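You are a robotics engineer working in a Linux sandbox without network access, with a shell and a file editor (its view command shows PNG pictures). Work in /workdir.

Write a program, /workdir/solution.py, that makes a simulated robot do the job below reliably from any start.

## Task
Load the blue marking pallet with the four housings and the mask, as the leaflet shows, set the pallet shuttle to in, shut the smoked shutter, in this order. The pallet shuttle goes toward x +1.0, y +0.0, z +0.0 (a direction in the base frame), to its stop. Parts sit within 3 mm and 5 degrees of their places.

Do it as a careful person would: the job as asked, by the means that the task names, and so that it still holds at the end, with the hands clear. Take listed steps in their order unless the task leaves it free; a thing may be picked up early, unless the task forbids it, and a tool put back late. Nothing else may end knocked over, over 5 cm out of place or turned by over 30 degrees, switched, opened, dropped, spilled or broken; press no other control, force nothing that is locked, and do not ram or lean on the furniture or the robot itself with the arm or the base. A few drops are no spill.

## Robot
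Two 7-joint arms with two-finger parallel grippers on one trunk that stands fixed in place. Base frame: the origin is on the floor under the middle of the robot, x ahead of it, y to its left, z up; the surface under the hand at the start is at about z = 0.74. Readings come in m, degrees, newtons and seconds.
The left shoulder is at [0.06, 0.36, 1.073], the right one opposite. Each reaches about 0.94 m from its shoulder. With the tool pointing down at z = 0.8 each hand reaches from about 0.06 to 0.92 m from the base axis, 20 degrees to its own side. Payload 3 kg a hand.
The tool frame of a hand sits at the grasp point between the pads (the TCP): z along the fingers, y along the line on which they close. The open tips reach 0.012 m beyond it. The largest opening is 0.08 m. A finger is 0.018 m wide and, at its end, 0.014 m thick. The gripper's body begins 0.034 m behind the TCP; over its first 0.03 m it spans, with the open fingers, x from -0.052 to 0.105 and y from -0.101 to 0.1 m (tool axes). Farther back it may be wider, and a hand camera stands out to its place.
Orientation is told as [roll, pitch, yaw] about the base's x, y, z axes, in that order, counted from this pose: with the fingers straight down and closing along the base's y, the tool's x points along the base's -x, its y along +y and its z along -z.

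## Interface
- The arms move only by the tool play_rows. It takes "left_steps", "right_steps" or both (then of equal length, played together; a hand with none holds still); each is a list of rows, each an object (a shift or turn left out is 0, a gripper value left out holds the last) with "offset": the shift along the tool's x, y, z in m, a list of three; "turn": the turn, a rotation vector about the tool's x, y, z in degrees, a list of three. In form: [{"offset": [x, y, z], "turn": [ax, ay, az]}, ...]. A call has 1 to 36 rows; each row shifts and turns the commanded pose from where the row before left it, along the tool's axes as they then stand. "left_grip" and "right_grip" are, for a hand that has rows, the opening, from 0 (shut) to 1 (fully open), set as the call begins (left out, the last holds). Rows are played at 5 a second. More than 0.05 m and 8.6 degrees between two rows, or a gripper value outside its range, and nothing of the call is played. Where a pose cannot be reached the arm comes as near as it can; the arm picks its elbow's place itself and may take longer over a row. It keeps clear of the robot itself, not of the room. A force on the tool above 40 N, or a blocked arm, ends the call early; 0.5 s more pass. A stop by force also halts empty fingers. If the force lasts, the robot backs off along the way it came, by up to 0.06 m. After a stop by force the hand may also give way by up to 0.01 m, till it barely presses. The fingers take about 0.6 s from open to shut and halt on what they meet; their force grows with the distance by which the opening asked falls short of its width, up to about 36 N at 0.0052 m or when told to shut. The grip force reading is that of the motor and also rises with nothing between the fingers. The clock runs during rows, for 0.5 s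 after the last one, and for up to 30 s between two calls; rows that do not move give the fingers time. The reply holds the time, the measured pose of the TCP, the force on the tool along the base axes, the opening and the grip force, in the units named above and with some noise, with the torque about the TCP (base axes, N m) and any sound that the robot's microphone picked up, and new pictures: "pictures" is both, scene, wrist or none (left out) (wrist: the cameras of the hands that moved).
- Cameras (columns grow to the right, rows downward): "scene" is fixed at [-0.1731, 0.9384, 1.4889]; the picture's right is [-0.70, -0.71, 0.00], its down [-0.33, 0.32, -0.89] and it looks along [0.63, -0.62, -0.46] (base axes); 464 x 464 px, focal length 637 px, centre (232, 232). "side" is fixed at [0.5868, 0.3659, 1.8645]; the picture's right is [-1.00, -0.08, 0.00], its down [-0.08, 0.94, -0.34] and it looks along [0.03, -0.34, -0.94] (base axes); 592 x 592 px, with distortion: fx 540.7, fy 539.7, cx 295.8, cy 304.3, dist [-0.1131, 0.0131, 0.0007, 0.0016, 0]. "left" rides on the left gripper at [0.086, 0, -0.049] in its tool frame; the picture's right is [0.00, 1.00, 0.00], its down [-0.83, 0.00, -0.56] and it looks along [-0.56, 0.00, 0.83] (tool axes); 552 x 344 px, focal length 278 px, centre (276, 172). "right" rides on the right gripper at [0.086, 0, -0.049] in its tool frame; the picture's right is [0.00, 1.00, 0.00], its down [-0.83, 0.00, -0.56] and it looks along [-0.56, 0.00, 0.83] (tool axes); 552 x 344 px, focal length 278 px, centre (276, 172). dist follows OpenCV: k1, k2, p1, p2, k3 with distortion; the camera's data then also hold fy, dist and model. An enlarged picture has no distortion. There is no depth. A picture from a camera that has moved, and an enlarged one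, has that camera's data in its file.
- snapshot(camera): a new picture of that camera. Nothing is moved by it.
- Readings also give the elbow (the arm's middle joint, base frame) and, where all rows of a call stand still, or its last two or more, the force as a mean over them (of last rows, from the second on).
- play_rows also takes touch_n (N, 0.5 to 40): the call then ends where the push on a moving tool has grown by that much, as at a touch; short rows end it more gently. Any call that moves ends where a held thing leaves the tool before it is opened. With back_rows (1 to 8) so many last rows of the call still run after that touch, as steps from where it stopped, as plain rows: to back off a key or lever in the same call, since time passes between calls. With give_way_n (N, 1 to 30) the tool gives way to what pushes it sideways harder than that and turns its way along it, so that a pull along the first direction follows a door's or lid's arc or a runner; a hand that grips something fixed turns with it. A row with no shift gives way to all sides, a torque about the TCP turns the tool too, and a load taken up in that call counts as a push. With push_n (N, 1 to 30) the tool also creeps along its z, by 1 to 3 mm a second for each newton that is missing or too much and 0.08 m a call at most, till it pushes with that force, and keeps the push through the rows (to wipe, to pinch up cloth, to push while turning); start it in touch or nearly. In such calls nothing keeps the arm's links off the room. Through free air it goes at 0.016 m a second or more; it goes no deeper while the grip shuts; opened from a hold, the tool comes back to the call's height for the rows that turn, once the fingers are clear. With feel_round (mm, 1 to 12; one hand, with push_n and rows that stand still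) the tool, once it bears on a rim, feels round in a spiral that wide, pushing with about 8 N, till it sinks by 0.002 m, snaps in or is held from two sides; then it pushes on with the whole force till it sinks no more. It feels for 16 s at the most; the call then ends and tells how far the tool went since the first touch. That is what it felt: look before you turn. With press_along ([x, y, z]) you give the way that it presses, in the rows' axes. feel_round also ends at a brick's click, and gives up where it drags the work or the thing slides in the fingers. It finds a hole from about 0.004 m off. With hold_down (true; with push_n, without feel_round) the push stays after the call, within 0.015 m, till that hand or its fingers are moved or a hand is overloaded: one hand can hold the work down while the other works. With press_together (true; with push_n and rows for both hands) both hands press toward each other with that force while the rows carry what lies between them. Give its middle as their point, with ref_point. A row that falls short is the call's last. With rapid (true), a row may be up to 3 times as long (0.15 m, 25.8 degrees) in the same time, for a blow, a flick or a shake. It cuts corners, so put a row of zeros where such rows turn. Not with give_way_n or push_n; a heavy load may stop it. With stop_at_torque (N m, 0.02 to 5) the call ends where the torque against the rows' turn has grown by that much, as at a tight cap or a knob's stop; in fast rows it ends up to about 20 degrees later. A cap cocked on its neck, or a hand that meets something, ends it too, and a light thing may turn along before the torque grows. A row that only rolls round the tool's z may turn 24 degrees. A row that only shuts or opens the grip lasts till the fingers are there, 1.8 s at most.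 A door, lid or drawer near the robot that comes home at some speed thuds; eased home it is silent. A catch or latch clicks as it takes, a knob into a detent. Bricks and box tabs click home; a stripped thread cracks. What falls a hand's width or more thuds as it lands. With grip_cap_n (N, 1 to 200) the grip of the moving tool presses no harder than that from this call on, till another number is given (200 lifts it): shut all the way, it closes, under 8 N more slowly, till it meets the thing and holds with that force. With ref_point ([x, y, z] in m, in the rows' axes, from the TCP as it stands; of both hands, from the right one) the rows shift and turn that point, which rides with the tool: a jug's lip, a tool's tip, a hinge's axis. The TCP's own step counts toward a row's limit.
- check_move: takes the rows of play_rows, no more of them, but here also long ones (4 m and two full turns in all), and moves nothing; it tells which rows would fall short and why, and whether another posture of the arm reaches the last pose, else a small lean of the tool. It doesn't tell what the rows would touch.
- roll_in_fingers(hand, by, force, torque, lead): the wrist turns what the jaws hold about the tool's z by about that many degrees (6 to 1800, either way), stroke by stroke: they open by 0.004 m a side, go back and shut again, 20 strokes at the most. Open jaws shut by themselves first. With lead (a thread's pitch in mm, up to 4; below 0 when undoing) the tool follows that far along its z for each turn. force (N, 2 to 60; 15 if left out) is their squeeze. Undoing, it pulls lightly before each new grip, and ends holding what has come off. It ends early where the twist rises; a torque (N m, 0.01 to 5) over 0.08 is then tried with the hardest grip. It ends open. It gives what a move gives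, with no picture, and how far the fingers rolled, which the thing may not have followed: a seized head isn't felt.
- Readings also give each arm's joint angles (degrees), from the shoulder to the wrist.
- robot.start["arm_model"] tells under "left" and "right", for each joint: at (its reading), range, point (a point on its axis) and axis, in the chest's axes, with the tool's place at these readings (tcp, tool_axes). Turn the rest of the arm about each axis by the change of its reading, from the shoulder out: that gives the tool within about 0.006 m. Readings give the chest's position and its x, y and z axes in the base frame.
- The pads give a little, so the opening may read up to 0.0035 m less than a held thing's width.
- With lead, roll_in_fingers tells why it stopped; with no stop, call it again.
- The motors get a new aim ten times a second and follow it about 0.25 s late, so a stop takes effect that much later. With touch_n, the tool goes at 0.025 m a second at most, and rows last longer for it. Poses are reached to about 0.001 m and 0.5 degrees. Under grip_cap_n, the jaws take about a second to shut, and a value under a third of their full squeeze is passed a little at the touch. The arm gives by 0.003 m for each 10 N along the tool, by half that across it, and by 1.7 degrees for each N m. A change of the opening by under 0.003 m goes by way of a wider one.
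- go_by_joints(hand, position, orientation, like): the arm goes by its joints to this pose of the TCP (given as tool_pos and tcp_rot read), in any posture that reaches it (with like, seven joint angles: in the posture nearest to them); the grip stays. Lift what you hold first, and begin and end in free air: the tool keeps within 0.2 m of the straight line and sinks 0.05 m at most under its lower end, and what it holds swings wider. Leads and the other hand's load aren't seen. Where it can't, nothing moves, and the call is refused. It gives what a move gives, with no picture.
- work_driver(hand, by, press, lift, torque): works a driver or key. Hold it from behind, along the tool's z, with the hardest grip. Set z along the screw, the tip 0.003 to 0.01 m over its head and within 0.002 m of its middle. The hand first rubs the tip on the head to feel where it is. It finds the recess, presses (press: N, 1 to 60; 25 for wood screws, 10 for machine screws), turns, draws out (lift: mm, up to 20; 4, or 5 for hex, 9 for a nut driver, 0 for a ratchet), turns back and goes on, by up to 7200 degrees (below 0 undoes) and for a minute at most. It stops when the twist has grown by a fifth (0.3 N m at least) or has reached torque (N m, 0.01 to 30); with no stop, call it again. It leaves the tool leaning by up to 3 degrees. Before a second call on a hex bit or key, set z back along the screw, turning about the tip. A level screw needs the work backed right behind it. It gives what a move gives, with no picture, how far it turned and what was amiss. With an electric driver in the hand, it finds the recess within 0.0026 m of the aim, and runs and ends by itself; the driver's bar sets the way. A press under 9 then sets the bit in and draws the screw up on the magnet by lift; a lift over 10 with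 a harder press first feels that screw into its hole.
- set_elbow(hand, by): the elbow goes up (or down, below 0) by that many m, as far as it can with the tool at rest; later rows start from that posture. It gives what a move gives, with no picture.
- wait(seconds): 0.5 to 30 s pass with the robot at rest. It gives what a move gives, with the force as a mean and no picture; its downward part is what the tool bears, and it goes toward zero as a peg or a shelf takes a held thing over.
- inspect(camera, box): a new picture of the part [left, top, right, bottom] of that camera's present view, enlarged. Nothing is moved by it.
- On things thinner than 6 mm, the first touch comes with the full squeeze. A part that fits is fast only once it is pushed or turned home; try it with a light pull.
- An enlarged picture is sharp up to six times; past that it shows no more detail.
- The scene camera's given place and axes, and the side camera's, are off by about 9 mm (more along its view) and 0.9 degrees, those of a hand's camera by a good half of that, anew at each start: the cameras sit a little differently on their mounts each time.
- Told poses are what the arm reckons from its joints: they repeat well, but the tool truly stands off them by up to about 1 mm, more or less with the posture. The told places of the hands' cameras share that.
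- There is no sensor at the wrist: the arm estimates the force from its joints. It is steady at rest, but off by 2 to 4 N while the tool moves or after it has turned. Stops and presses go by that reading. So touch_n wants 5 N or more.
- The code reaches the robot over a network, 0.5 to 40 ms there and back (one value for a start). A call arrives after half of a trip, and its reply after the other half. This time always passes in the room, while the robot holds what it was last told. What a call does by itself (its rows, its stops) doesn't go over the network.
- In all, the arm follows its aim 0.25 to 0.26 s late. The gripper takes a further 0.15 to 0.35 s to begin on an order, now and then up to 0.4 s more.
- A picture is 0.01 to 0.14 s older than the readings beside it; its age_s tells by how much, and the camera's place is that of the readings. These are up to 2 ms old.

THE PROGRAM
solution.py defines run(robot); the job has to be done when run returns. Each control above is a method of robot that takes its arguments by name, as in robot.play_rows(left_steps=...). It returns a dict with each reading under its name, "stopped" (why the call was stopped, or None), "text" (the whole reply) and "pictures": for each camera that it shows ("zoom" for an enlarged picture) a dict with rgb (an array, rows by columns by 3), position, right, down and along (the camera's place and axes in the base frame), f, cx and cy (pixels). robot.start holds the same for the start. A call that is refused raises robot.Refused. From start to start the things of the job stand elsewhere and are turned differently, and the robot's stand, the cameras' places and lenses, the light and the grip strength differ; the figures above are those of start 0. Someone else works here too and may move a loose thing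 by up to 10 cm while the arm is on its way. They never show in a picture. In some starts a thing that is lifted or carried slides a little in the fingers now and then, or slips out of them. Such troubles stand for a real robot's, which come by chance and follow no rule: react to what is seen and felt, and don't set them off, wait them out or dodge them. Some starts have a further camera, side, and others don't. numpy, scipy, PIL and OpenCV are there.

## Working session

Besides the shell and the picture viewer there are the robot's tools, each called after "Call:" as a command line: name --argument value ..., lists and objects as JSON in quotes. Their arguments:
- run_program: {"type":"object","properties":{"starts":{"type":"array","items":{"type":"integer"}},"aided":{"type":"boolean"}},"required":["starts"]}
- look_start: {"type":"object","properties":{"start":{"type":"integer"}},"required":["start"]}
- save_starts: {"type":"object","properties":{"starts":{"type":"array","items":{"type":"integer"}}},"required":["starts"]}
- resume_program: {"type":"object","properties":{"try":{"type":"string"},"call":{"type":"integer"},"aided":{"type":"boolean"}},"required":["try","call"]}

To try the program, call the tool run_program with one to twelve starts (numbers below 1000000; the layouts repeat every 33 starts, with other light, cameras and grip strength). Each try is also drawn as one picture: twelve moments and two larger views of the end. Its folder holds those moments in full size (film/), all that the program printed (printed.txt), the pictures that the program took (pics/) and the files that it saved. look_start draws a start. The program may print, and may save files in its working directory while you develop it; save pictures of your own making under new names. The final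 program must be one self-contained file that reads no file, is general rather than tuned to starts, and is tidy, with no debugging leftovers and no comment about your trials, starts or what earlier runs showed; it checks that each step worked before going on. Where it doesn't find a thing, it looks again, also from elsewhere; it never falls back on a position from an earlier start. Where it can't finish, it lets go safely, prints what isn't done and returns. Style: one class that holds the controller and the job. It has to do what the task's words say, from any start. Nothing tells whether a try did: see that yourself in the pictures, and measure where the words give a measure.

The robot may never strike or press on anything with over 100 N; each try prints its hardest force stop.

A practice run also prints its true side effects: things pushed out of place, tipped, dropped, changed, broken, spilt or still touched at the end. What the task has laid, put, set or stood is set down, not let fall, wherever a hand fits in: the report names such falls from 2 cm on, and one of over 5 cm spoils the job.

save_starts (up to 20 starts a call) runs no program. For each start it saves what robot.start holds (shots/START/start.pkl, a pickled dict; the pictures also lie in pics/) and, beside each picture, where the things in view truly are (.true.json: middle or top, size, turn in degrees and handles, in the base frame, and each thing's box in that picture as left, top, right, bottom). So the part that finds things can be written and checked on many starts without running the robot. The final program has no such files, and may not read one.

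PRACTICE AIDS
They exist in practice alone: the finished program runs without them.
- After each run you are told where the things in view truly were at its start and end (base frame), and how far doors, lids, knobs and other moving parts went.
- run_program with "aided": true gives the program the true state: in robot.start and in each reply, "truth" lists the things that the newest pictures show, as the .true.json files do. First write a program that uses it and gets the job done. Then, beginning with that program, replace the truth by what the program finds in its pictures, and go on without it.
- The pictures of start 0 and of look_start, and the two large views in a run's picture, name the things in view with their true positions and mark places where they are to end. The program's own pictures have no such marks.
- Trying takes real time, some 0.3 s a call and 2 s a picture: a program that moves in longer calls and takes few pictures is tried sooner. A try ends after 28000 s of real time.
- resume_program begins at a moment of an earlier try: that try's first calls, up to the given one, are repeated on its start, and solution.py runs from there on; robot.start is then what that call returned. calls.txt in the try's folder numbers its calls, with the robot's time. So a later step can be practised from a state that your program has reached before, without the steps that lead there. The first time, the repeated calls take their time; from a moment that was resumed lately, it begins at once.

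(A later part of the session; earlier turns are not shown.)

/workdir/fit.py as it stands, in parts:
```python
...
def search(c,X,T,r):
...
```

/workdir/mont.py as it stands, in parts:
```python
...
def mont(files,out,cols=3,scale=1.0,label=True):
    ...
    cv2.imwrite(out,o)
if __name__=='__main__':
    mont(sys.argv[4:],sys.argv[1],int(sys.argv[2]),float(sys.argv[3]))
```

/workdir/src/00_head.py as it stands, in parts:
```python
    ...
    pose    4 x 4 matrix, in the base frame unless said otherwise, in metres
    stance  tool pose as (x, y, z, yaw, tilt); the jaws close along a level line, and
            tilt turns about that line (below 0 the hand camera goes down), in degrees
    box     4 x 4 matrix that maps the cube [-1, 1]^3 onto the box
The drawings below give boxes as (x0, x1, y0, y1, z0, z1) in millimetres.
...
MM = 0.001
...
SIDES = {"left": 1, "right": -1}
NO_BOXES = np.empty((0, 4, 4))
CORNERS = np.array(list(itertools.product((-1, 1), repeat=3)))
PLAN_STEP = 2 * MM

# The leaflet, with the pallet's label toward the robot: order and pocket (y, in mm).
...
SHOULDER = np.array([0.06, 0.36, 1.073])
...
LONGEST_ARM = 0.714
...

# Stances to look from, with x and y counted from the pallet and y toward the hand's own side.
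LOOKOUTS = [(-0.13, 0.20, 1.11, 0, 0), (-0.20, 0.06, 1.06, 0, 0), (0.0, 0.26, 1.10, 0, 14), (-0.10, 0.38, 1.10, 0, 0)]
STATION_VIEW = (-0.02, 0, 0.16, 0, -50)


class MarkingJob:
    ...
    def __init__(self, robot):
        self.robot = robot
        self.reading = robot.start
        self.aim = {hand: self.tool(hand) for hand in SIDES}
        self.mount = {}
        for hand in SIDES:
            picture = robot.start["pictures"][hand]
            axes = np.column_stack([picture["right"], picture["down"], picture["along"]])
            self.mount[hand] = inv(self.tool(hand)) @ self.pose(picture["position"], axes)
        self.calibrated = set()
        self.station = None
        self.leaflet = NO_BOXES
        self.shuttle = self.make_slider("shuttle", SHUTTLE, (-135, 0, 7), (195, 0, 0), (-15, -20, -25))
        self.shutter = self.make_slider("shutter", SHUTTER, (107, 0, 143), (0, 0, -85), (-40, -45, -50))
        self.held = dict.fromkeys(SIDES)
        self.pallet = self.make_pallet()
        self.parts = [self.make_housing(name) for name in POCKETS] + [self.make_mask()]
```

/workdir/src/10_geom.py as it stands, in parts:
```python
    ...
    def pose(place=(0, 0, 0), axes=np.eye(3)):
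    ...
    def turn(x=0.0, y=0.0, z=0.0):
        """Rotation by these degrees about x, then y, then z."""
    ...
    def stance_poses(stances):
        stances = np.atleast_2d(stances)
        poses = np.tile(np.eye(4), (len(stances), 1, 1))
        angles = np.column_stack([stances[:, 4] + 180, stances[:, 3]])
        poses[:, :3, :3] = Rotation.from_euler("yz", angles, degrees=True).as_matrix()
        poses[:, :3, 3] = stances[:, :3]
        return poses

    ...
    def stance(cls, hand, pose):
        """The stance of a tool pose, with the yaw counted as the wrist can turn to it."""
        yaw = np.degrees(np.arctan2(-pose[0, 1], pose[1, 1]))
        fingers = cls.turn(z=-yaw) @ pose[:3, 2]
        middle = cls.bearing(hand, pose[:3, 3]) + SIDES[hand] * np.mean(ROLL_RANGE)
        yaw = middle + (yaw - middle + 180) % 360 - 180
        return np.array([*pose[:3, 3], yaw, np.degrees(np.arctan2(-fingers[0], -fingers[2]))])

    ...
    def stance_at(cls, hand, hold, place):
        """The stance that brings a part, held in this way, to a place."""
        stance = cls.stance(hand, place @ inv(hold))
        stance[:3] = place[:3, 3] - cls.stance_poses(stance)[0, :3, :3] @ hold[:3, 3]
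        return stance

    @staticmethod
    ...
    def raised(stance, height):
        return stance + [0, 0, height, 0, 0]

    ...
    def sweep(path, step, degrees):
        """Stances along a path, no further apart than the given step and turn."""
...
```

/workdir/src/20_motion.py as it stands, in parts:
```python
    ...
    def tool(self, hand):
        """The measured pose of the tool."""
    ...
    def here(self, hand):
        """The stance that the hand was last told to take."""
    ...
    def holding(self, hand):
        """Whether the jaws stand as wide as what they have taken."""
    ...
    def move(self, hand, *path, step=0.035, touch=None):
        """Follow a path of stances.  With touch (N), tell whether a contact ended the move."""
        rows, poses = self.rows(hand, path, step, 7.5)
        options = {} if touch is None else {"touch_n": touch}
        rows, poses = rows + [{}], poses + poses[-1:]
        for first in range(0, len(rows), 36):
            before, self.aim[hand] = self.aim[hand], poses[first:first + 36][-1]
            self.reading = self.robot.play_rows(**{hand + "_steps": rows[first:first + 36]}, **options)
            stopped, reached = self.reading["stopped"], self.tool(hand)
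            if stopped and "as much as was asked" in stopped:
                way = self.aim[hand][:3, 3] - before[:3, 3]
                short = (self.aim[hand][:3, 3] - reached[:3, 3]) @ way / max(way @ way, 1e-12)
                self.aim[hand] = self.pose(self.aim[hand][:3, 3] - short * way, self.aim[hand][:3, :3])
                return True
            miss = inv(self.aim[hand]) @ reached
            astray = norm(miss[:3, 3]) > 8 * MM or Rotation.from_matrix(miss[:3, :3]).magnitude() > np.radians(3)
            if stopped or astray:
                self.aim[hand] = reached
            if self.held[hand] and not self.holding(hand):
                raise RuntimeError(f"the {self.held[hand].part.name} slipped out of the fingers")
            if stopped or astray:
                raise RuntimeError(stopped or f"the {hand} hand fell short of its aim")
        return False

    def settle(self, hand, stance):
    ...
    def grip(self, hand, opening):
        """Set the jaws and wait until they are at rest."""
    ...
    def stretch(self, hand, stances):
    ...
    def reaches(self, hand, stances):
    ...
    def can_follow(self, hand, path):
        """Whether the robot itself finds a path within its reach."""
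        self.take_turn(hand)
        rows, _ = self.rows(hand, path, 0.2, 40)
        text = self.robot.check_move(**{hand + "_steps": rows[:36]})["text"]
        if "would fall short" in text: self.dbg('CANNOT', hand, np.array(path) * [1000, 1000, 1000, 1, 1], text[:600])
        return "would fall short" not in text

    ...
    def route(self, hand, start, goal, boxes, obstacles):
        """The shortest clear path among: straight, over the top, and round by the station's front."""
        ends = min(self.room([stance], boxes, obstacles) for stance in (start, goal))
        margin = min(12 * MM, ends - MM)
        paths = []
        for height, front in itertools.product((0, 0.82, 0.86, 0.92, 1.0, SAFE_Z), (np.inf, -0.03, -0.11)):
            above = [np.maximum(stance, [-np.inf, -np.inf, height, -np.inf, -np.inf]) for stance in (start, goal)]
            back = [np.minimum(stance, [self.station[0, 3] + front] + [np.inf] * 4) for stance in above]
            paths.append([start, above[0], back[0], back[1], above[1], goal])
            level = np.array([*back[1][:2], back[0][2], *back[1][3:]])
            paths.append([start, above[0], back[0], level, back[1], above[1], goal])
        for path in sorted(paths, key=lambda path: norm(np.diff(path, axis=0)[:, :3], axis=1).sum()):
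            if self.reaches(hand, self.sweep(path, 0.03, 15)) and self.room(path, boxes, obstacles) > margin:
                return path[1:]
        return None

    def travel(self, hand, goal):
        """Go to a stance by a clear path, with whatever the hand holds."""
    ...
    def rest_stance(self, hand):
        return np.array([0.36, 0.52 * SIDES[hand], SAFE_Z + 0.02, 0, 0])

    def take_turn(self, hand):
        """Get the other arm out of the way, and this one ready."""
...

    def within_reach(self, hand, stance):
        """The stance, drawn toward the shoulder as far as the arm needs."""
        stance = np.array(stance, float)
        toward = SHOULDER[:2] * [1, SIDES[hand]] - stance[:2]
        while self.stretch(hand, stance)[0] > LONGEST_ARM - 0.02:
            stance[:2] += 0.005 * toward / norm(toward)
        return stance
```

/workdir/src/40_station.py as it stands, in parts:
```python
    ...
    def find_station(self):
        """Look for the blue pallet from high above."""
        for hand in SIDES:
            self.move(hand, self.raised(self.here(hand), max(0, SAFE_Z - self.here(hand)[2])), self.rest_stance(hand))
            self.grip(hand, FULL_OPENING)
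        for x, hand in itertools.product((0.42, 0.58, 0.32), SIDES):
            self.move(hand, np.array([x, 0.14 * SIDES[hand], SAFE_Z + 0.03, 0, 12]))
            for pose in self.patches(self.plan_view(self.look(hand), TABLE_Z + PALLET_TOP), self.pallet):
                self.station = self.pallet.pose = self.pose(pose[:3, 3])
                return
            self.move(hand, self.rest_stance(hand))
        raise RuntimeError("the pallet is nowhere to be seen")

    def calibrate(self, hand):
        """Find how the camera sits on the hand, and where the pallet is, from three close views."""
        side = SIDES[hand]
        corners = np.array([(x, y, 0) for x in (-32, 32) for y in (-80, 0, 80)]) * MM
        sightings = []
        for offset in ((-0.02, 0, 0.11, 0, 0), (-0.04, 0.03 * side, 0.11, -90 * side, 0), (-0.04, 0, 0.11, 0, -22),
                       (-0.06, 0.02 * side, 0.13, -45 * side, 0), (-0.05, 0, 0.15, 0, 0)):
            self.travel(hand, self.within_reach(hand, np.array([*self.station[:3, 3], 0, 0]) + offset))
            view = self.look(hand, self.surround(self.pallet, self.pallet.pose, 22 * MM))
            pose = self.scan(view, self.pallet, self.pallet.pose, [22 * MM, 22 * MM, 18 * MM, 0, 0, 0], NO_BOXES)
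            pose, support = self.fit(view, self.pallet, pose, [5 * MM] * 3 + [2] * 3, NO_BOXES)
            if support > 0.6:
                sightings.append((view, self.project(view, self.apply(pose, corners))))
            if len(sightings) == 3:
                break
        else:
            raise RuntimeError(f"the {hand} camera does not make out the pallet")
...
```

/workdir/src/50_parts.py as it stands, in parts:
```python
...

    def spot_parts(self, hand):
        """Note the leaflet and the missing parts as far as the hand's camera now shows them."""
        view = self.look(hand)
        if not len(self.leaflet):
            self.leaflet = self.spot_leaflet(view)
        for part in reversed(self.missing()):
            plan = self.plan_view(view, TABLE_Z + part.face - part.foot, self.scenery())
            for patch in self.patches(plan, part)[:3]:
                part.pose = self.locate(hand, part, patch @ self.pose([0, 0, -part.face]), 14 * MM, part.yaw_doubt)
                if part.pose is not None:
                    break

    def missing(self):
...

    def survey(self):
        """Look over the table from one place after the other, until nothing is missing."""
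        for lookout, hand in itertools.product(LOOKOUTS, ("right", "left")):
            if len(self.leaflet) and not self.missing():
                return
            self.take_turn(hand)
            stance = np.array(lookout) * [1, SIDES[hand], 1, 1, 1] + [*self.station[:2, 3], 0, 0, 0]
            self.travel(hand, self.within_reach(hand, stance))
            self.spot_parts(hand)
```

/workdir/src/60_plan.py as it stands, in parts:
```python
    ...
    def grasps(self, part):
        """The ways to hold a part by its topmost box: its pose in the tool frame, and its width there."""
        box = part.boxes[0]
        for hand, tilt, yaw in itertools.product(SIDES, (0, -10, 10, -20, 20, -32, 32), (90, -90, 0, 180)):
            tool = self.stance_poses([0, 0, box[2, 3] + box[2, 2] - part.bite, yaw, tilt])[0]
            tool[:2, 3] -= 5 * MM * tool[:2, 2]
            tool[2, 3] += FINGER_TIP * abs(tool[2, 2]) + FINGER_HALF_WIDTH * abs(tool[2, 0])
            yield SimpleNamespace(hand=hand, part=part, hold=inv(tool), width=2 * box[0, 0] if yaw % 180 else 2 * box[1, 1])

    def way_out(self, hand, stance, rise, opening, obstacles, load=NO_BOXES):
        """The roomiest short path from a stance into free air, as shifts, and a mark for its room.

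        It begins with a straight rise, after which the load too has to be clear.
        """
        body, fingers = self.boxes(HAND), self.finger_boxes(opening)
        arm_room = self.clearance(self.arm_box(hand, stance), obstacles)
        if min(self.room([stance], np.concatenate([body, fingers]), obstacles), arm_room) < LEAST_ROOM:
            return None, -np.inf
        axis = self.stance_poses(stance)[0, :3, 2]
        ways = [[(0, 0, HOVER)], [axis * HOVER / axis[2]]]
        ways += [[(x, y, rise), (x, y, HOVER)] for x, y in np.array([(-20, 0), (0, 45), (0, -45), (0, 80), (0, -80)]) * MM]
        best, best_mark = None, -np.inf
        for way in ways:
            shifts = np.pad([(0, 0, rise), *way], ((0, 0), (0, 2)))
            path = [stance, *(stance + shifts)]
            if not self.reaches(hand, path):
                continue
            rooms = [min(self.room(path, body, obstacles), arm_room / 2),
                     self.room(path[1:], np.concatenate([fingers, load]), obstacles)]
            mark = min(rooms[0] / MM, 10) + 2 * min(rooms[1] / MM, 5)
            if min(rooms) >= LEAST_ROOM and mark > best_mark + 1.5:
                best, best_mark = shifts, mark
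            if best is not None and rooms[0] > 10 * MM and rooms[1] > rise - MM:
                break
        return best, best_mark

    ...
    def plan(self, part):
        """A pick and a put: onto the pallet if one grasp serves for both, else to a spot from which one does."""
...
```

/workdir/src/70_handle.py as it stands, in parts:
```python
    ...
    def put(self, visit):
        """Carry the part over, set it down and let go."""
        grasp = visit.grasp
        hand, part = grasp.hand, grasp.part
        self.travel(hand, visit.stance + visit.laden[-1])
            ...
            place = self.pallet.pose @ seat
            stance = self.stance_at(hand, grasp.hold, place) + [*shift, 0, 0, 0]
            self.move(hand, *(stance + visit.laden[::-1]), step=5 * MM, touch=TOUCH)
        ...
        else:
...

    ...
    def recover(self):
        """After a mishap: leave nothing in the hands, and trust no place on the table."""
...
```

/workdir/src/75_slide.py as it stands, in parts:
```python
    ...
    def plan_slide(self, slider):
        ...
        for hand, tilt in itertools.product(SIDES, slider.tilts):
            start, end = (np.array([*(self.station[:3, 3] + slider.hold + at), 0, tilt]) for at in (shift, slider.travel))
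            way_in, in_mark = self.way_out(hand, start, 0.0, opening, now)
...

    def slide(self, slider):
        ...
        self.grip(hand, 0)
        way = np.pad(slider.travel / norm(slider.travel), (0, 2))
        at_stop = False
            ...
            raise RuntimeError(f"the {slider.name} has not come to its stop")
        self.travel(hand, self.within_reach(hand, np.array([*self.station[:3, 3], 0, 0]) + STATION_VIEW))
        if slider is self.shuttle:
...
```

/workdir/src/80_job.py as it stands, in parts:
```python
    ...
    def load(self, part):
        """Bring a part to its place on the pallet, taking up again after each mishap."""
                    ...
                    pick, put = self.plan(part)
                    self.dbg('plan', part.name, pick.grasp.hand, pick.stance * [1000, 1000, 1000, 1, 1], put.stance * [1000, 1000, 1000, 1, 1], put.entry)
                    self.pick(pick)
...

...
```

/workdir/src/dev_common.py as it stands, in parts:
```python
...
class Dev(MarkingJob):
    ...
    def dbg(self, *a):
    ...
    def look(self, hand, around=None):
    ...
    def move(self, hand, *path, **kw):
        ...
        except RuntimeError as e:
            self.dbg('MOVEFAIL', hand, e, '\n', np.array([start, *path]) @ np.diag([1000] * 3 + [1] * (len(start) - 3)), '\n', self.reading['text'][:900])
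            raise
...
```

```bash
cd /workdir && cp -r src src_v1 && python3 - <<'EOF'
import re
def sub(path, old, new, count=1):
    s=open(path).read()
    assert s.count(old)>=1, (path, old)
    if count==1: assert s.count(old)==1, (path, old, s.count(old))
    open(path,'w').write(s.replace(old,new))

H='src/00_head.py'
sub(H,'''    stance  tool pose as (x, y, z, yaw, tilt); the jaws close along a level line, and
            tilt turns about that line (below 0 the hand camera goes down), in degrees
''','''    stance  tool pose as (x, y, z, yaw, tilt, lean), with the angles in degrees: the jaws close
            along a line that is turned by yaw and rises by lean, and tilt turns the hand
            about that line (below 0 its camera goes down)
''')
sub(H,'''CORNERS = np.array(list(itertools.product((-1, 1), repeat=3)))
''','''CORNERS = np.array(list(itertools.product((-1, 1), repeat=3)))
BOX_TURNS = np.round(Rotation.create_group("O").as_matrix())
''')
sub(H,'''LOOKOUTS = [(-0.13, 0.20, 1.11, 0, 0), (-0.20, 0.06, 1.06, 0, 0), (0.0, 0.26, 1.10, 0, 14), (-0.10, 0.38, 1.10, 0, 0)]
STATION_VIEW = (-0.02, 0, 0.16, 0, -50)
''','''LOOKOUTS = [(-0.13, 0.20, 0.33, 0, 0), (-0.13, 0.05, 0.22, 0, 0), (0.0, 0.13, 0.23, -90, 0),
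            (0.0, 0.26, 0.32, 0, 14), (-0.10, 0.38, 0.32, 0, 0)]
PALLET_VIEWS = [(-0.02, 0, 0.11, 0, 0), (-0.04, 0.03, 0.11, -90, 0), (-0.04, 0, 0.11, 0, -22),
                (-0.06, 0.02, 0.13, -45, 0), (-0.05, 0, 0.15, 0, 0)]
CABIN_VIEW = (-0.02, 0, 0.16, 0, -50)
''')
sub(H,'# Stances to look from, with x and y counted from the pallet and y toward the hand\'s own side.','# Stances of the left hand to look from, counted from the pallet; the right hand mirrors them.')
sub(H,'''        self.leaflet = NO_BOXES
''','''        self.leaflet = NO_BOXES
        self.first_views = {}
        self.mishaps = []
''')

G='src/10_geom.py'
sub(G,'''        angles = np.column_stack([stances[:, 4] + 180, stances[:, 3]])
        poses[:, :3, :3] = Rotation.from_euler("yz", angles, degrees=True).as_matrix()
''','''        angles = stances[:, [4, 5, 3]] + [180, 0, 0]
        poses[:, :3, :3] = Rotation.from_euler("yxz", angles, degrees=True).as_matrix()
''')
sub(G,'''        fingers = cls.turn(z=-yaw) @ pose[:3, 2]
''','''        lean = np.degrees(np.arctan2(pose[2, 1], np.hypot(pose[0, 1], pose[1, 1])))
        fingers = pose[:3, 2] @ cls.turn(x=lean, z=yaw)
''')
sub(G,'''np.degrees(np.arctan2(-fingers[0], -fingers[2]))])''','''np.degrees(np.arctan2(-fingers[0], -fingers[2])), lean])''')
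sub(G,'''        """The stance that brings a part, held in this way, to a place."""
        stance = cls.stance(hand, place @ inv(hold))
        stance[:3] = place[:3, 3] - cls.stance_poses(stance)[0, :3, :3] @ hold[:3, 3]
        return stance
''','''        """The stance that brings a part, held in this way, to a place."""
        return cls.stance(hand, place @ inv(hold))
''')
sub(G,'return stance + [0, 0, height, 0, 0]','return stance + [0, 0, height, 0, 0, 0]')

M='src/20_motion.py'
sub(M,'''            stopped, reached = self.reading["stopped"], self.tool(hand)
            if stopped and "as much as was asked" in stopped:
                way = self.aim[hand][:3, 3] - before[:3, 3]
                short = (self.aim[hand][:3, 3] - reached[:3, 3]) @ way / max(way @ way, 1e-12)
                self.aim[hand] = self.pose(self.aim[hand][:3, 3] - short * way, self.aim[hand][:3, :3])
                return True
            miss = inv(self.aim[hand]) @ reached
            astray = norm(miss[:3, 3]) > 8 * MM or Rotation.from_matrix(miss[:3, :3]).magnitude() > np.radians(3)
            if stopped or astray:
                self.aim[hand] = reached
            if self.held[hand] and not self.holding(hand):
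                raise RuntimeError(f"the {self.held[hand].part.name} slipped out of the fingers")
            if stopped or astray:
                raise RuntimeError(stopped or f"the {hand} hand fell short of its aim")
        return False
''','''            stopped = self.reading["stopped"]
            if stopped and "as much as was asked" in stopped:
                self.aim[hand] = self.pose(self.halt(hand, before, poses[first:first + 36]), self.aim[hand][:3, :3])
                return True
            if not stopped and self.astray(hand):
                self.reading = self.robot.wait(seconds=1.0)
                stopped = self.astray(hand) and f"the {hand} hand fell short of its aim"
            if stopped:
                self.aim[hand] = self.tool(hand)
            if self.held[hand] and not self.holding(hand):
                raise RuntimeError(f"the {self.held[hand].part.name} slipped out of the fingers")
            if stopped:
                raise RuntimeError(stopped)
        return False

    def halt(self, hand, start, poses):
        """The point of a path at which the hand has come to rest."""
        places = self.sweep([pose[:3, 3] for pose in [start, *poses]], 0.1 * MM, 1)
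        return places[norm(places - self.tool(hand)[:3, 3], axis=1).argmin()]

    def astray(self, hand):
        miss = inv(self.aim[hand]) @ self.tool(hand)
        return norm(miss[:3, 3]) > 8 * MM or Rotation.from_matrix(miss[:3, :3]).magnitude() > np.radians(3)
''')
sub(M,'''            above = [np.maximum(stance, [-np.inf, -np.inf, height, -np.inf, -np.inf]) for stance in (start, goal)]
            back = [np.minimum(stance, [self.station[0, 3] + front] + [np.inf] * 4) for stance in above]
''','''            above = [self.raised(stance, max(0, height - stance[2])) for stance in (start, goal)]
            back = [np.minimum(stance, [self.station[0, 3] + front] + [np.inf] * 5) for stance in above]
''')
sub(M,'SAFE_Z + 0.02, 0, 0])','SAFE_Z + 0.02, 0, 0, 0])')
sub(M,'''    def within_reach(self, hand, stance):
        """The stance, drawn toward the shoulder as far as the arm needs."""
        stance = np.array(stance, float)
        toward = SHOULDER[:2] * [1, SIDES[hand]] - stance[:2]
        while self.stretch(hand, stance)[0] > LONGEST_ARM - 0.02:
            stance[:2] += 0.005 * toward / norm(toward)
        return stance
''','''    def go_to_view(self, hand, view):
        """Go to a stance to look from, drawn toward the shoulder as far as the arm needs."""
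        side = SIDES[hand]
        stance = np.array([*view, 0]) * [1, side, 1, side, 1, 1] + [*self.station[:3, 3], 0, 0, 0]
        toward = SHOULDER[:2] * [1, side] - stance[:2]
        while self.stretch(hand, stance)[0] > LONGEST_ARM - 0.02:
            stance[:2] += 0.005 * toward / norm(toward)
        self.travel(hand, stance)
''')
sub(M,'np.array(path) * [1000, 1000, 1000, 1, 1]','np.array(path) * [1000, 1000, 1000, 1, 1, 1]')

S='src/40_station.py'
sub(S,'SAFE_Z + 0.03, 0, 12]','SAFE_Z + 0.03, 0, 12, 0]')
sub(S,'''        side = SIDES[hand]
''','')
sub(S,'''        for offset in ((-0.02, 0, 0.11, 0, 0), (-0.04, 0.03 * side, 0.11, -90 * side, 0), (-0.04, 0, 0.11, 0, -22),
                       (-0.06, 0.02 * side, 0.13, -45 * side, 0), (-0.05, 0, 0.15, 0, 0)):
            self.travel(hand, self.within_reach(hand, np.array([*self.station[:3, 3], 0, 0]) + offset))
''','''        for stance in PALLET_VIEWS:
            self.go_to_view(hand, stance)
''')

P='src/50_parts.py'
sub(P,'''    def spot_parts(self, hand):
        """Note the leaflet and the missing parts as far as the hand's camera now shows them."""
        view = self.look(hand)
''','''    def spot_parts(self, hand, view):
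        """Note the leaflet and the missing parts that stand on the table in a view."""
''')
s=open(P).read(); s=s[:s.index('    def survey(self):')]
s+='''    def tour(self, lookouts):
        """Go to these lookouts one after the other, with the hand that is at work first."""
        def at_rest(lookout):
            return norm((self.here(lookout[0]) - self.rest_stance(lookout[0]))[:3]) < 0.01, lookout[0]
        for hand, stance in sorted(lookouts, key=at_rest):
            self.take_turn(hand)
            self.go_to_view(hand, stance)
            yield hand, stance

    def survey(self):
        """Look over the table until nothing is missing.  The first time, keep a picture from every lookout."""
        lookouts, views = list(itertools.product(SIDES, LOOKOUTS)), {}
        for hand, stance in self.tour(lookouts) if self.missing() else ():
            views[hand, stance] = self.look(hand)
            self.first_views.setdefault((hand, stance), views[hand, stance])
            self.spot_parts(hand, views[hand, stance])
            if len(self.first_views) == len(lookouts) and not self.missing():
                break
        return views
'''
open(P,'w').write(s)

L='src/60_plan.py'
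sub(L,'box[2, 2] - part.bite, yaw, tilt])','box[2, 2] - part.bite, yaw, tilt, 0])')
sub(L,'((0, 0), (0, 2)))','((0, 0), (0, 3)))')
A='src/70_handle.py'
sub(A,'[*shift, 0, 0, 0]','[*shift, 0, 0, 0, 0]')
D='src/75_slide.py'
sub(D,'slider.hold + at), 0, tilt])','slider.hold + at), 0, tilt, 0])')
sub(D,'norm(slider.travel), (0, 2))','norm(slider.travel), (0, 3))')
sub(D,'self.travel(hand, self.within_reach(hand, np.array([*self.station[:3, 3], 0, 0]) + STATION_VIEW))','self.go_to_view(hand, CABIN_VIEW)')
J='src/80_job.py'
sub(J,'[1000, 1000, 1000, 1, 1]','[1000, 1000, 1000, 1, 1, 1]',2)
EOF
cat > src/dev_drops.py <<'EOF'
def run(robot):
    j = Dev(robot)
    seed = int(abs(robot.start['left_tool_pos'][0] * 1e4 + robot.start['right_tool_pos'][1] * 1e4)) + SEED
    rng = np.random.default_rng(seed)
    def truth():
        return {(t['name'], tuple(t['centre'])): t for t in j.reading.get('truth', [])}
    try:
        j.find_station()
        first = j.survey()
        pickle.dump({k: v.n for k, v in first.items()}, open('first.pkl', 'wb'))
        k = rng.integers(0, 4)
        for part in j.parts[:k]:
            j.load(part)
        for part in j.parts[k:]:
            try:
                if part.pose is None: j.survey()
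                pick, put = j.plan(part)
                j.pick(pick)
                hand = pick.grasp.hand
                goal = put.stance + put.laden[-1]
                goal[:2] = j.station[:2, 3] + [rng.uniform(-0.09, 0.03), SIDES[hand] * rng.uniform(0, 0.14 if part.name != 'mask' else 0.17)]
                goal[2] = 0.85
                goal[3] += rng.uniform(-40, 40)
                if part.name != 'mask' and rng.random() < 0.3: goal[4] = 55; goal[2] = 0.87
                if not j.reaches(hand, goal): goal[3:5] = put.stance[3:5]
                j.travel(hand, goal)
            except RuntimeError as e:
                j.dbg('TROUBLE', e)
                if 'slipped' not in str(e):
                    j.recover(); continue
                hand = pick.grasp.hand
            j.grip(hand, 0.06); j.held[hand] = None
            at = j.tool(hand)[:3, 3]
            known = [p for p in j.parts if p.pose is not None]
            rec = dict(part=part.name, at=at, whole={}, zoom={}, poses={p.name: p.pose for p in j.parts + [j.pallet]}, station=j.station, leaflet=j.leaflet, truth={})
            j.move(hand, j.raised(j.here(hand), 0.0))
            centre = None
            for h, st in j.tour(list(itertools.product(SIDES, LOOKOUTS))):
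                rec['whole'][h, st] = j.look(h).n
                T = robot.snapshot(camera=h)['truth'] if not rec['truth'] or centre is None else []
                for t in T:
                    rec['truth'][t['name'], tuple(t['centre'])] = t
                if centre is None:
                    cand = [t for t in rec['truth'].values() if part.name.split()[-1] in t['name']
                            and all(norm(np.array(t['centre'][:2]) - p[:2]) > 0.006 for p in [q.pose[:3, 3] for q in known] + DROPPED)]
                    if cand:
                        rec['true'] = min(cand, key=lambda t: norm(np.array(t['centre'][:2]) - at[:2])); centre = np.array(rec['true']['centre'])
                if centre is not None:
                    r = 0.09 if part.name == 'mask' else 0.035
                    rec['zoom'][h, st] = j.look(h, centre + CORNERS * [r, r, 0.025]).n
            if centre is not None: DROPPED.append(centre)
            rec['dropped'] = list(DROPPED)
            j.dbg('DROP', part.name, at * 1000, rec.get('true'))
            pickle.dump(rec, open('drops.pkl', 'ab'))
    except Exception:
        traceback.print_exc()
DROPPED = []
SEED = 0
EOF
./build.sh dev_drops.py && python3 -c "
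import json;print(json.dumps(json.load(open('shots/3/pics/'+sorted(__import__('os').listdir('shots/3/pics'))[2]))['things'][:2]))"; python3 -c "
import pickle;d=pickle.load(open('shots/3/start.pkl','rb'));print(d.keys())"
```

```text
[{"name": "sensor housing", "centre": [0.312, 0.155, 0.751], "size": [0.024, 0.04, 0.022], "yaw": 102.0, "tilt": 0, "foot_top_z": [0.74, 0.762]}, {"name": "sensor housing", "centre": [0.496, -0.203, 0.751], "size": [0.024, 0.04, 0.022], "yaw": 46.0, "tilt": 0, "foot_top_z": [0.74, 0.762]}]
dict_keys(['stopped', 'text', 'clock', 'left_tool_pos', 'left_tcp_rot', 'left_force', 'left_torque', 'left_finger_gap', 'left_grip_force', 'left_joint angles', 'left_elbow', 'right_tool_pos', 'right_tcp_rot', 'right_force', 'right_torque', 'right_finger_gap', 'right_grip_force', 'right_joint angles', 'right_elbow', 'chest position', 'chest axes', 'pictures', 'arm_model'])
```

```bash
cd /workdir && OMP_NUM_THREADS=1 python3 t4.py 1 2 3 | cut -c1-260; nproc
```

```text
1 0.69 red l(y-66>-90 t-10 m15,12) | sil r(y171>90 t-0 m10,11) | bla l(y-79>-90 t-0 m16,11) | gol r(y28>90 t-10 m15,12) | gre l(y-64>0 t-20 m9,14) 3s
2 0.48 red l(y-69>-90 t10 m15,12) | sil r(y135>90 t-0 m16,11) | bla l(y-15>-90 t-0 m16,11) | gol r(y65>90 t-10 m15,12) | gre l(y-116>0 t-10 m15,15) 3s
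3 0.43 red l(y-78>-90 t10 m15,12) | sil r(y46>90 t-0 m16,11) | bla l(y72>-180 t32 m12,10 ASIDE) NOROUTE3 l(y-90>-90 t-0 m13,11) | gol r(y106>90 t-10 m15,12) | gre l(y40>-0 t-0 m16,16) 4s
2
```

Call:
run_program --starts '[0,2,6,8,9,11]' --aided true

```text
start 0: the program ran to its end; ended at 267 s after 205 calls; force stops 0; side effects: none; picture: runs/015_start0/film.png
truly, at the start (base frame, m): sensor housing middle [0.543, 0.35, 0.751], turned 58.0 degrees; sensor housing middle [0.622, -0.16, 0.751], turned 123.0 degrees; sensor housing middle [0.531, 0.217, 0.751], turned -84.0 degrees; sensor housing middle [0.725, -0.174, 0.751], turned -142.0 degrees; marking mask middle [0.86, 0.364, 0.751], turned 31.0 degrees; pallet shuttle middle [0.673, 0.09, 0.763], slid to 0.0 (shut 0.0, open 0.195); smoked shutter middle [0.818, 0.09, 0.894], slid to 0.0846 (shut 0.0, open 0.085); marking pallet middle [0.685, 0.09, 0.785], turned -90.0 degrees
truly, at the end (base frame, m): sensor housing middle [0.685, 0.137, 0.782], turned 90.0 degrees; sensor housing middle [0.685, 0.106, 0.782], turned 90.0 degrees; sensor housing middle [0.599, 0.149, 0.76], turned -8.0 degrees; sensor housing middle [0.725, -0.174, 0.751], turned -142.0 degrees; marking mask middle [0.615, 0.213, 0.774], turned 127.0 degrees; pallet shuttle middle [0.673, 0.09, 0.763], slid to 0.0003 (shut 0.0, open 0.195); smoked shutter middle [0.818, 0.09, 0.894], slid to 0.0846 (shut 0.0, open 0.085)
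truly, parts that move: pallet shuttle slides from 0 (shut) to 195 (open) mm: 0 at the start, 0 to 0.3 on the way, 0.3 at the end; smoked shutter slides from 0 (shut) to 85 (open) mm: 84.6 at the start, 84.6 to 84.6 on the way, 84.6 at the end

start 2: the program ran to its end; ended at 326 s after 253 calls; force stops 0; side effects: none; picture: runs/015_start2/film.png
truly, at the start (base frame, m): sensor housing middle [0.348, 0.22, 0.751], turned 111.0 degrees; sensor housing middle [0.436, -0.233, 0.751], turned 135.0 degrees; sensor housing middle [0.559, 0.395, 0.751], turned 165.0 degrees; sensor housing middle [0.46, -0.168, 0.751], turned 65.0 degrees; marking mask middle [0.651, 0.255, 0.751], turned -26.0 degrees; pallet shuttle middle [0.473, 0.04, 0.763], slid to 0.0 (shut 0.0, open 0.195); smoked shutter middle [0.618, 0.04, 0.894], slid to 0.0846 (shut 0.0, open 0.085); marking pallet middle [0.485, 0.04, 0.785], turned -90.0 degrees; leaflet middle [0.833, -0.318, 0.873], turned -91.0 degrees
truly, at the end (base frame, m): sensor housing middle [0.485, 0.088, 0.782], turned 90.0 degrees; sensor housing middle [0.485, 0.057, 0.782], turned 90.0 degrees; sensor housing middle [0.484, 0.023, 0.782], turned 90.0 degrees; sensor housing middle [0.457, -0.168, 0.751], turned 64.0 degrees; marking mask middle [0.649, 0.256, 0.751], turned -26.0 degrees; pallet shuttle middle [0.473, 0.04, 0.763], slid to 0.0001 (shut 0.0, open 0.195); smoked shutter middle [0.618, 0.04, 0.894], slid to 0.0846 (shut 0.0, open 0.085)
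truly, parts that move: pallet shuttle slides from 0 (shut) to 195 (open) mm: 0 at the start, 0 to 0.1 on the way, 0.1 at the end; smoked shutter slides from 0 (shut) to 85 (open) mm: 84.6 at the start, 84.6 to 84.6 on the way, 84.6 at the end
Taking up again: the red housing slipped out of the fingers.
Taking up again: stopped in row 3 (left hand): the held thing left the tool; the commanded pose is now the measured one.
Taking up again: the right hand fell short of its aim.
Taking up again: the black housing slipped out of the fingers.

start 6: the program ran to its end; ended at 185 s after 126 calls; force stops 0; side effects: none; picture: runs/015_start6/film.png
truly, at the start (base frame, m): sensor housing middle [0.639, 0.282, 0.751], turned -43.0 degrees; sensor housing middle [0.475, -0.052, 0.751], turned 23.0 degrees; sensor housing middle [0.489, 0.074, 0.751], turned 135.0 degrees; sensor housing middle [0.606, -0.223, 0.751], turned -158.0 degrees; marking mask middle [0.711, 0.177, 0.751], turned -172.0 degrees; pallet shuttle middle [0.623, -0.01, 0.763], slid to 0.0 (shut 0.0, open 0.195); smoked shutter middle [0.768, -0.01, 0.894], slid to 0.0846 (shut 0.0, open 0.085); marking pallet middle [0.635, -0.01, 0.785], turned -90.0 degrees
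truly, at the end (base frame, m): sensor housing middle [0.635, 0.039, 0.782], turned -90.0 degrees; sensor housing middle [0.635, 0.008, 0.782], turned 90.0 degrees; sensor housing middle [0.635, -0.026, 0.782], turned 90.0 degrees; sensor housing middle [0.606, -0.223, 0.751], turned -158.0 degrees; marking mask middle [0.711, 0.177, 0.751], turned -172.0 degrees; pallet shuttle middle [0.623, -0.01, 0.763], slid to 0.0002 (shut 0.0, open 0.195); smoked shutter middle [0.768, -0.01, 0.894], slid to 0.0846 (shut 0.0, open 0.085); marking pallet middle [0.635, -0.009, 0.785], turned -90.0 degrees
truly, parts that move: pallet shuttle slides from 0 (shut) to 195 (open) mm: 0 at the start, 0 to 0.2 on the way, 0.2 at the end; smoked shutter slides from 0 (shut) to 85 (open) mm: 84.6 at the start, 84.6 to 84.6 on the way, 84.6 at the end
Taking up again: the silver housing is no longer where it lay.
Taking up again: the left hand fell short of its aim.
Taking up again: no clear path for the left hand.
Taking up again: no clear path for the left hand.
Traceback (most recent call last):
  File "solution.py", line 1098, in run
    j.load(part)
    ~~~~~~^^^^^^
  File "solution.py", line 1041, in load
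    raise RuntimeError(trouble if part.pose is not None else f"the {part.name} is nowhere to be seen")
RuntimeError: no clear path for the left hand

start 8: the program ran to its end; ended at 222 s after 162 calls; force stops 1, the hardest at 40 N; side effects: none; picture: runs/015_start8/film.png
truly, at the start (base frame, m): sensor housing middle [0.58, 0.164, 0.751], turned 152.0 degrees; sensor housing middle [0.718, 0.216, 0.751], turned 97.0 degrees; sensor housing middle [0.599, 0.31, 0.751], turned 27.0 degrees; sensor housing middle [0.608, -0.177, 0.751], turned -154.0 degrees; marking mask middle [0.862, 0.386, 0.751], turned 149.0 degrees; pallet shuttle middle [0.723, 0.04, 0.763], slid to 0.0 (shut 0.0, open 0.195); smoked shutter middle [0.868, 0.04, 0.894], slid to 0.0846 (shut 0.0, open 0.085)
truly, at the end (base frame, m): sensor housing middle [0.736, 0.088, 0.782], turned 90.0 degrees; sensor housing middle [0.736, 0.057, 0.782], turned 90.0 degrees; sensor housing middle [0.59, 0.116, 0.751], turned 90.0 degrees; sensor housing middle [0.692, -0.069, 0.759], turned 99.0 degrees; marking mask middle [0.911, 0.369, 0.751], turned 148.0 degrees; pallet shuttle middle [0.723, 0.04, 0.763], slid to 0.0001 (shut 0.0, open 0.195); smoked shutter middle [0.868, 0.04, 0.894], slid to 0.0844 (shut 0.0, open 0.085); marking pallet middle [0.735, 0.04, 0.785], turned -90.0 degrees
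truly, parts that move: pallet shuttle slides from 0 (shut) to 195 (open) mm: 0 at the start, 0 to 0.2 on the way, 0.1 at the end; smoked shutter slides from 0 (shut) to 85 (open) mm: 84.6 at the start, 84.4 to 84.6 on the way, 84.4 at the end

start 9: the program ran to its end; ended at 314 s after 273 calls; force stops 0; side effects: none; picture: runs/015_start9/film.png
truly, at the start (base frame, m): sensor housing middle [0.518, 0.235, 0.751], turned -35.0 degrees; sensor housing middle [0.659, -0.22, 0.751], turned 112.0 degrees; sensor housing middle [0.585, 0.244, 0.751], turned 145.0 degrees; sensor housing middle [0.496, -0.256, 0.751], turned 137.0 degrees; marking mask middle [0.773, 0.226, 0.751], turned -14.0 degrees; pallet shuttle middle [0.623, -0.01, 0.763], slid to 0.0 (shut 0.0, open 0.195); smoked shutter middle [0.768, -0.01, 0.894], slid to 0.0846 (shut 0.0, open 0.085); leaflet middle [0.865, -0.373, 0.873], turned -94.0 degrees; marking pallet middle [0.635, -0.01, 0.785], turned -90.0 degrees
truly, at the end (base frame, m): sensor housing middle [0.559, 0.047, 0.762], turned -159.0 degrees; sensor housing middle [0.623, -0.048, 0.791], turned 129.0 degrees; sensor housing middle [0.633, 0.0, 0.79], turned 72.0 degrees; sensor housing middle [0.547, -0.081, 0.768], turned -66.0 degrees; marking mask middle [0.708, 0.082, 0.763], turned -86.0 degrees; pallet shuttle middle [0.623, -0.01, 0.763], slid to 0.0 (shut 0.0, open 0.195); smoked shutter middle [0.768, -0.01, 0.894], slid to 0.0846 (shut 0.0, open 0.085); leaflet middle [0.865, -0.373, 0.873], turned -94.0 degrees
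truly, parts that move: pallet shuttle slides from 0 (shut) to 195 (open) mm: 0 at the start, 0 to 0.1 on the way, 0 at the end; smoked shutter slides from 0 (shut) to 85 (open) mm: 84.6 at the start, 84.6 to 84.6 on the way, 84.6 at the end

start 11: the program ran to its end; ended at 301 s after 252 calls; force stops 0; side effects: none; picture: runs/015_start11/film.png
truly, at the start (base frame, m): sensor housing middle [0.574, 0.026, 0.751], turned 144.0 degrees; sensor housing middle [0.629, -0.294, 0.751], turned 85.0 degrees; sensor housing middle [0.671, 0.165, 0.751], turned -137.0 degrees; sensor housing middle [0.702, -0.232, 0.751], turned -66.0 degrees; marking mask middle [0.693, 0.318, 0.751], turned -122.0 degrees; pallet shuttle middle [0.723, -0.01, 0.763], slid to 0.0 (shut 0.0, open 0.195); smoked shutter middle [0.868, -0.01, 0.894], slid to 0.0846 (shut 0.0, open 0.085); marking pallet middle [0.735, -0.01, 0.785], turned -90.0 degrees
truly, at the end (base frame, m): sensor housing middle [0.735, 0.038, 0.782], turned 90.0 degrees; sensor housing middle [0.645, -0.122, 0.762], turned 93.0 degrees; sensor housing middle [0.767, 0.187, 0.752], turned -52.0 degrees; sensor housing middle [0.564, -0.077, 0.751], turned -99.0 degrees; marking mask middle [0.671, 0.139, 0.772], turned -59.0 degrees; pallet shuttle middle [0.723, -0.01, 0.763], slid to 0.0002 (shut 0.0, open 0.195); smoked shutter middle [0.868, -0.01, 0.894], slid to 0.0846 (shut 0.0, open 0.085); leaflet middle [0.958, -0.374, 0.873], turned -85.0 degrees
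truly, parts that move: pallet shuttle slides from 0 (shut) to 195 (open) mm: 0 at the start, 0 to 0.2 on the way, 0.2 at the end; smoked shutter slides from 0 (shut) to 85 (open) mm: 84.6 at the start, 84.6 to 84.6 on the way, 84.6 at the end
```

```bash
cd /workdir && cat > lg.py <<'EOF'
import sys,re,glob
for d in sys.argv[1:]:
  for f in sorted(glob.glob(f'runs/{d}/log.txt')):
    print('==',f.split('/')[1])
    for e in re.split(r'\n(?=\[\d+\] )',open(f).read()):
        if 'MOVEFAIL' in e:
            L=e.split('\n'); hand=L[0].split()[2]
            if 'slipped' in L[0]: print(L[0]); continue
            rows=[l.strip(' []') for l in L[1:] if l.strip().startswith('[')]
            rows=[' '.join('%.0f'%float(x) for x in r.split()) for r in rows]; rows=[r for i,r in enumerate(rows) if i==0 or r!=rows[i-1]]
            print(L[0][:200]); print('     ',' | '.join(rows)); print('     ',' '.join(l for l in L if l.startswith(hand) and any(k in l for k in('pos','rot','force:','joint','gap'))))
        elif re.search('TROUBLE|DROP|CANNOT|SEARCH',e): print(re.sub(r'\s+',' ',e)[:330])
EOF
sed -i "s/self.reading\['text'\]\[:900\])/'\\\\n'.join(l for l in self.reading['text'].split('\\\\n') if l.startswith(hand)))/" src/dev_common.py; grep -n MOVEFAIL src/dev_common.py; python3 lg.py '015_*'
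```

```text
25:            self.dbg('MOVEFAIL', hand, e, '\n', np.array([start, *path]) @ np.diag([1000] * 3 + [1] * (len(start) - 3)), '\n', '\n'.join(l for l in self.reading['text'].split('\n') if l.startswith(hand)))
== 015_start0
[189] DROP black housing [611.5 148.6 867.8] {'name': 'sensor housing', 'centre': [0.599, 0.149, 0.76], 'size': [0.024, 0.04, 0.022], 'yaw': 113.0, 'tilt': 90, 'foot_top_z': [0.748, 0.772]}
[189] TROUBLE no hand can bring the gold housing to its place
[267] DROP mask [608.1 202.7 847.8] {'name': 'marking mask', 'centre': [0.615, 0.213, 0.774], 'size': [0.158, 0.054, 0.023], 'yaw': 127.0, 'tilt': 17, 'foot_top_z': [0.74, 0.809]} 
== 015_start11
[153] DROP silver housing [ 658. -116.8 848.7] {'name': 'sensor housing', 'centre': [0.645, -0.12, 0.761], 'size': [0.024, 0.04, 0.022], 'yaw': 54.0, 'tilt': 13, 'foot_top_z': [0.748, 0.775]}
[201] DROP black housing [763.9 121. 849.1] {'name': 'sensor housing', 'centre': [0.767, 0.187, 0.752], 'size': [0.024, 0.04, 0.022], 'yaw': -52.0, 'tilt': 90, 'foot_top_z': [0.74, 0.764]}
[252] DROP gold housing [687.7 -76.9 848.6] {'name': 'sensor housing', 'centre': [0.564, -0.077, 0.751], 'size': [0.024, 0.04, 0.022], 'yaw': -99.0, 'tilt': 0, 'foot_top_z': [0.74, 0.762]}
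[301] DROP mask [674.7 138.3 848.7] {'name': 'marking mask', 'centre': [0.671, 0.139, 0.772], 'size': [0.158, 0.054, 0.023], 'yaw': -59.0, 'tilt': 15, 'foot_top_z': [0.74, 0.803]} 
== 015_start2
[80] MOVEFAIL left the red housing slipped out of the fingers 
[80] TROUBLE the red housing slipped out of the fingers [array([347.7, 218.6, 805.4])] [484.96 39.45]
[81] MOVEFAIL left stopped in row 3 (left hand): the held thing left the tool; the commanded pose is now the measured one 
      348 219 805 -69 10 0 | 355 239 1110 0 0 0
      left_tool_pos: [0.3469, 0.2233, 0.8411] left_tcp_rot: [0.3, 8.2, -60.8] left_force: [0.4, 2.8, -0.2] left_finger_gap: 0.0 left_grip_force: 21.5 left_joint angles: [49.3, -5.0, -24.7, 165.8, -16.4, 26.4, -20.8] left joints allow a turn about the tool's z of: [190.0, -140.0]
[81] TROUBLE stopped in row 3 (left hand): the held thing left the tool; the commanded pose is now the measured one [] [484.96 39.45]
[156] MOVEFAIL right the right hand fell short of its aim 
      490 60 795 90 3 -0 | 485 60 793 90 3 -0 | 485 105 793 90 3 -0 | 485 105 833 90 3 -0
      right_tool_pos: [0.48, 0.0906, 0.7931] right_tcp_rot: [0.4, 2.6, 90.2] right_force: [-0.3, -1.3, -0.2] right_mean force: [-0.41, -1.09, -0.19] right_finger_gap: 0.0562 right_grip_force: 0.1 right_joint angles: [163.7, -98.6, -92.9, 103.9, -98.7, 91.9, -2.4]
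[156] TROUBLE the right hand fell short of its aim [] [484.96 39.45]
[192] MOVEFAIL left the black housing slipped out of the fingers 
[192] TROUBLE the black housing slipped out of the fingers [array([454.8, 179.2, 861.3])] [484.96 39.45]
[247] MOVEFAIL right the gold housing slipped out of the fingers 
[247] TROUBLE the gold housing slipped out of the fingers
[279] DROP gold housing [ 459.4 -168.8 804.6] {'name': 'sensor housing', 'centre': [0.457, -0.168, 0.751], 'size': [0.024, 0.04, 0.022], 'yaw': 64.0, 'tilt': 0, 'foot_top_z': [0.74, 0.762]}
[293] MOVEFAIL left the mask slipped out of the fingers 
[293] TROUBLE the mask slipped out of the fingers
[326] DROP mask [649.7 257.3 801.6] {'name': 'marking mask', 'centre': [0.649, 0.256, 0.751], 'size': [0.158, 0.054, 0.023], 'yaw': -26.0, 'tilt': 0, 'foot_top_z': [0.74, 0.763]} 
== 015_start6
[105] TROUBLE the silver housing is no longer where it lay [] [634.93 -9.51]
[185] MOVEFAIL left the left hand fell short of its aim 
      634 -27 793 -90 -0 -0 | 635 -24 793 -90 0 0 | 635 -69 793 -90 0 0 | 635 -69 833 -90 0 0
      left_tool_pos: [0.6348, -0.0381, 0.7934] left_tcp_rot: [0.3, 0.2, -90.2] left_force: [2.1, 2.6, 1.4] left_mean force: [2.22, 2.47, 1.25] left_finger_gap: 0.0563 left_grip_force: 0.0 left_joint angles: [163.6, -98.7, -90.8, 84.4, -98.9, 88.4, -22.0]
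[185] TROUBLE the left hand fell short of its aim [] [634.93 -9.51]
[185] TROUBLE no clear path for the left hand [] [634.93 -9.51]
[185] TROUBLE no clear path for the left hand [] [634.93 -9.51] 
== 015_start8
[142] MOVEFAIL left stopped in row 12 (left hand): the force on the tool passed its limit at 40 N (the readings are from after the stop); the commanded pose is now the measured one 
      599 310 804 -154 0 -0 | 747 85 850 -122 0 0
      left_tool_pos: [0.7401, 0.0933, 0.8455] left_tcp_rot: [0.2, 0.3, -123.1] left_force: [-1.8, 0.7, 0.8] left_finger_gap: 0.0394 left_grip_force: 20.7 left_joint angles: [1.9, 51.3, 26.2, 79.8, -25.3, 54.5, -88.8] left joints allow a turn about the tool's z of: [130.0, -240.0]
[142] TROUBLE stopped in row 12 (left hand): the force on the tool passed its limit at 40 N (the readings are from after the stop); the commanded pose is now the measured one
[214] DROP gold housing [729.3 -72.8 868.6] {'name': 'sensor housing', 'centre': [0.692, -0.069, 0.759], 'size': [0.024, 0.04, 0.022], 'yaw': 99.0, 'tilt': 180, 'foot_top_z': [0.748, 0.77]}
[222] TROUBLE the mask is no longer where it lay 
== 015_start9
[117] DROP red housing [553.2 46.3 850.1] {'name': 'sensor housing', 'centre': [0.559, 0.047, 0.762], 'size': [0.024, 0.04, 0.022], 'yaw': -159.0, 'tilt': 22, 'foot_top_z': [0.748, 0.777]}
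[164] DROP silver housing [622.4 -47.4 847.5] {'name': 'sensor housing', 'centre': [0.622, -0.048, 0.791], 'size': [0.024, 0.04, 0.022], 'yaw': 128.0, 'tilt': 0, 'foot_top_z': [0.78, 0.802]}
[213] DROP black housing [634.9 2.7 848.7] {'name': 'sensor housing', 'centre': [0.634, 0.003, 0.791], 'size': [0.024, 0.04, 0.022], 'yaw': 63.0, 'tilt': 0, 'foot_top_z': [0.78, 0.802]}
[262] DROP gold housing [ 579.6 -117.8 847.9] {'name': 'sensor housing', 'centre': [0.547, -0.081, 0.768], 'size': [0.024, 0.04, 0.022], 'yaw': -66.0, 'tilt': 90, 'foot_top_z': [0.748, 0.788]}
[314] DROP mask [651.8 56.4 848.3] {'name': 'marking mask', 'centre': [0.708, 0.082, 0.763], 'size': [0.158, 0.054, 0.023], 'yaw': -86.0, 'tilt': 7, 'foot_top_z': [0.743, 0.784]} 
```

```bash
cd /workdir && cat > drops.py <<'EOF'
from off import *
from mont import mont
def drops(pattern='015_*'):
    out=[]
    for f in sorted(glob.glob(f'runs/{pattern}/drops.pkl')):
        run=f.split('/')[1]; first=pickle.load(open(f'runs/{run}/first.pkl','rb')); fh=open(f,'rb')
        while True:
            try: r=pickle.load(fh)
            except EOFError: break
            r['run']=run; r['first']=first; out.append(r)
    return out
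if __name__=='__main__':
    ims=[]
    for r in drops(sys.argv[1]):
        if r['true']['centre'][2]<0.7515 and r['true']['tilt']==0: continue
        for key in [('left',LOOKOUTS[1]),('left',LOOKOUTS[2]),('right',LOOKOUTS[2])]:
            if key in r['zoom']: im=view(r['run'],r['zoom'][key]).image[...,::-1].astype(np.uint8).copy()
            else: im=np.zeros((344,552,3),np.uint8)
            im=cv2.resize(im,None,fx=.5,fy=.5,interpolation=cv2.INTER_AREA)
            cv2.putText(im,f"{r['run'][4:]} {r['part'][:5]} t{r['true']['tilt']}",(3,14),0,.45,(0,255,255),1); ims.append(im)
    mont(ims,'v/a.png',6)
EOF
python3 drops.py '015_*'
```

```text
(no output)
```

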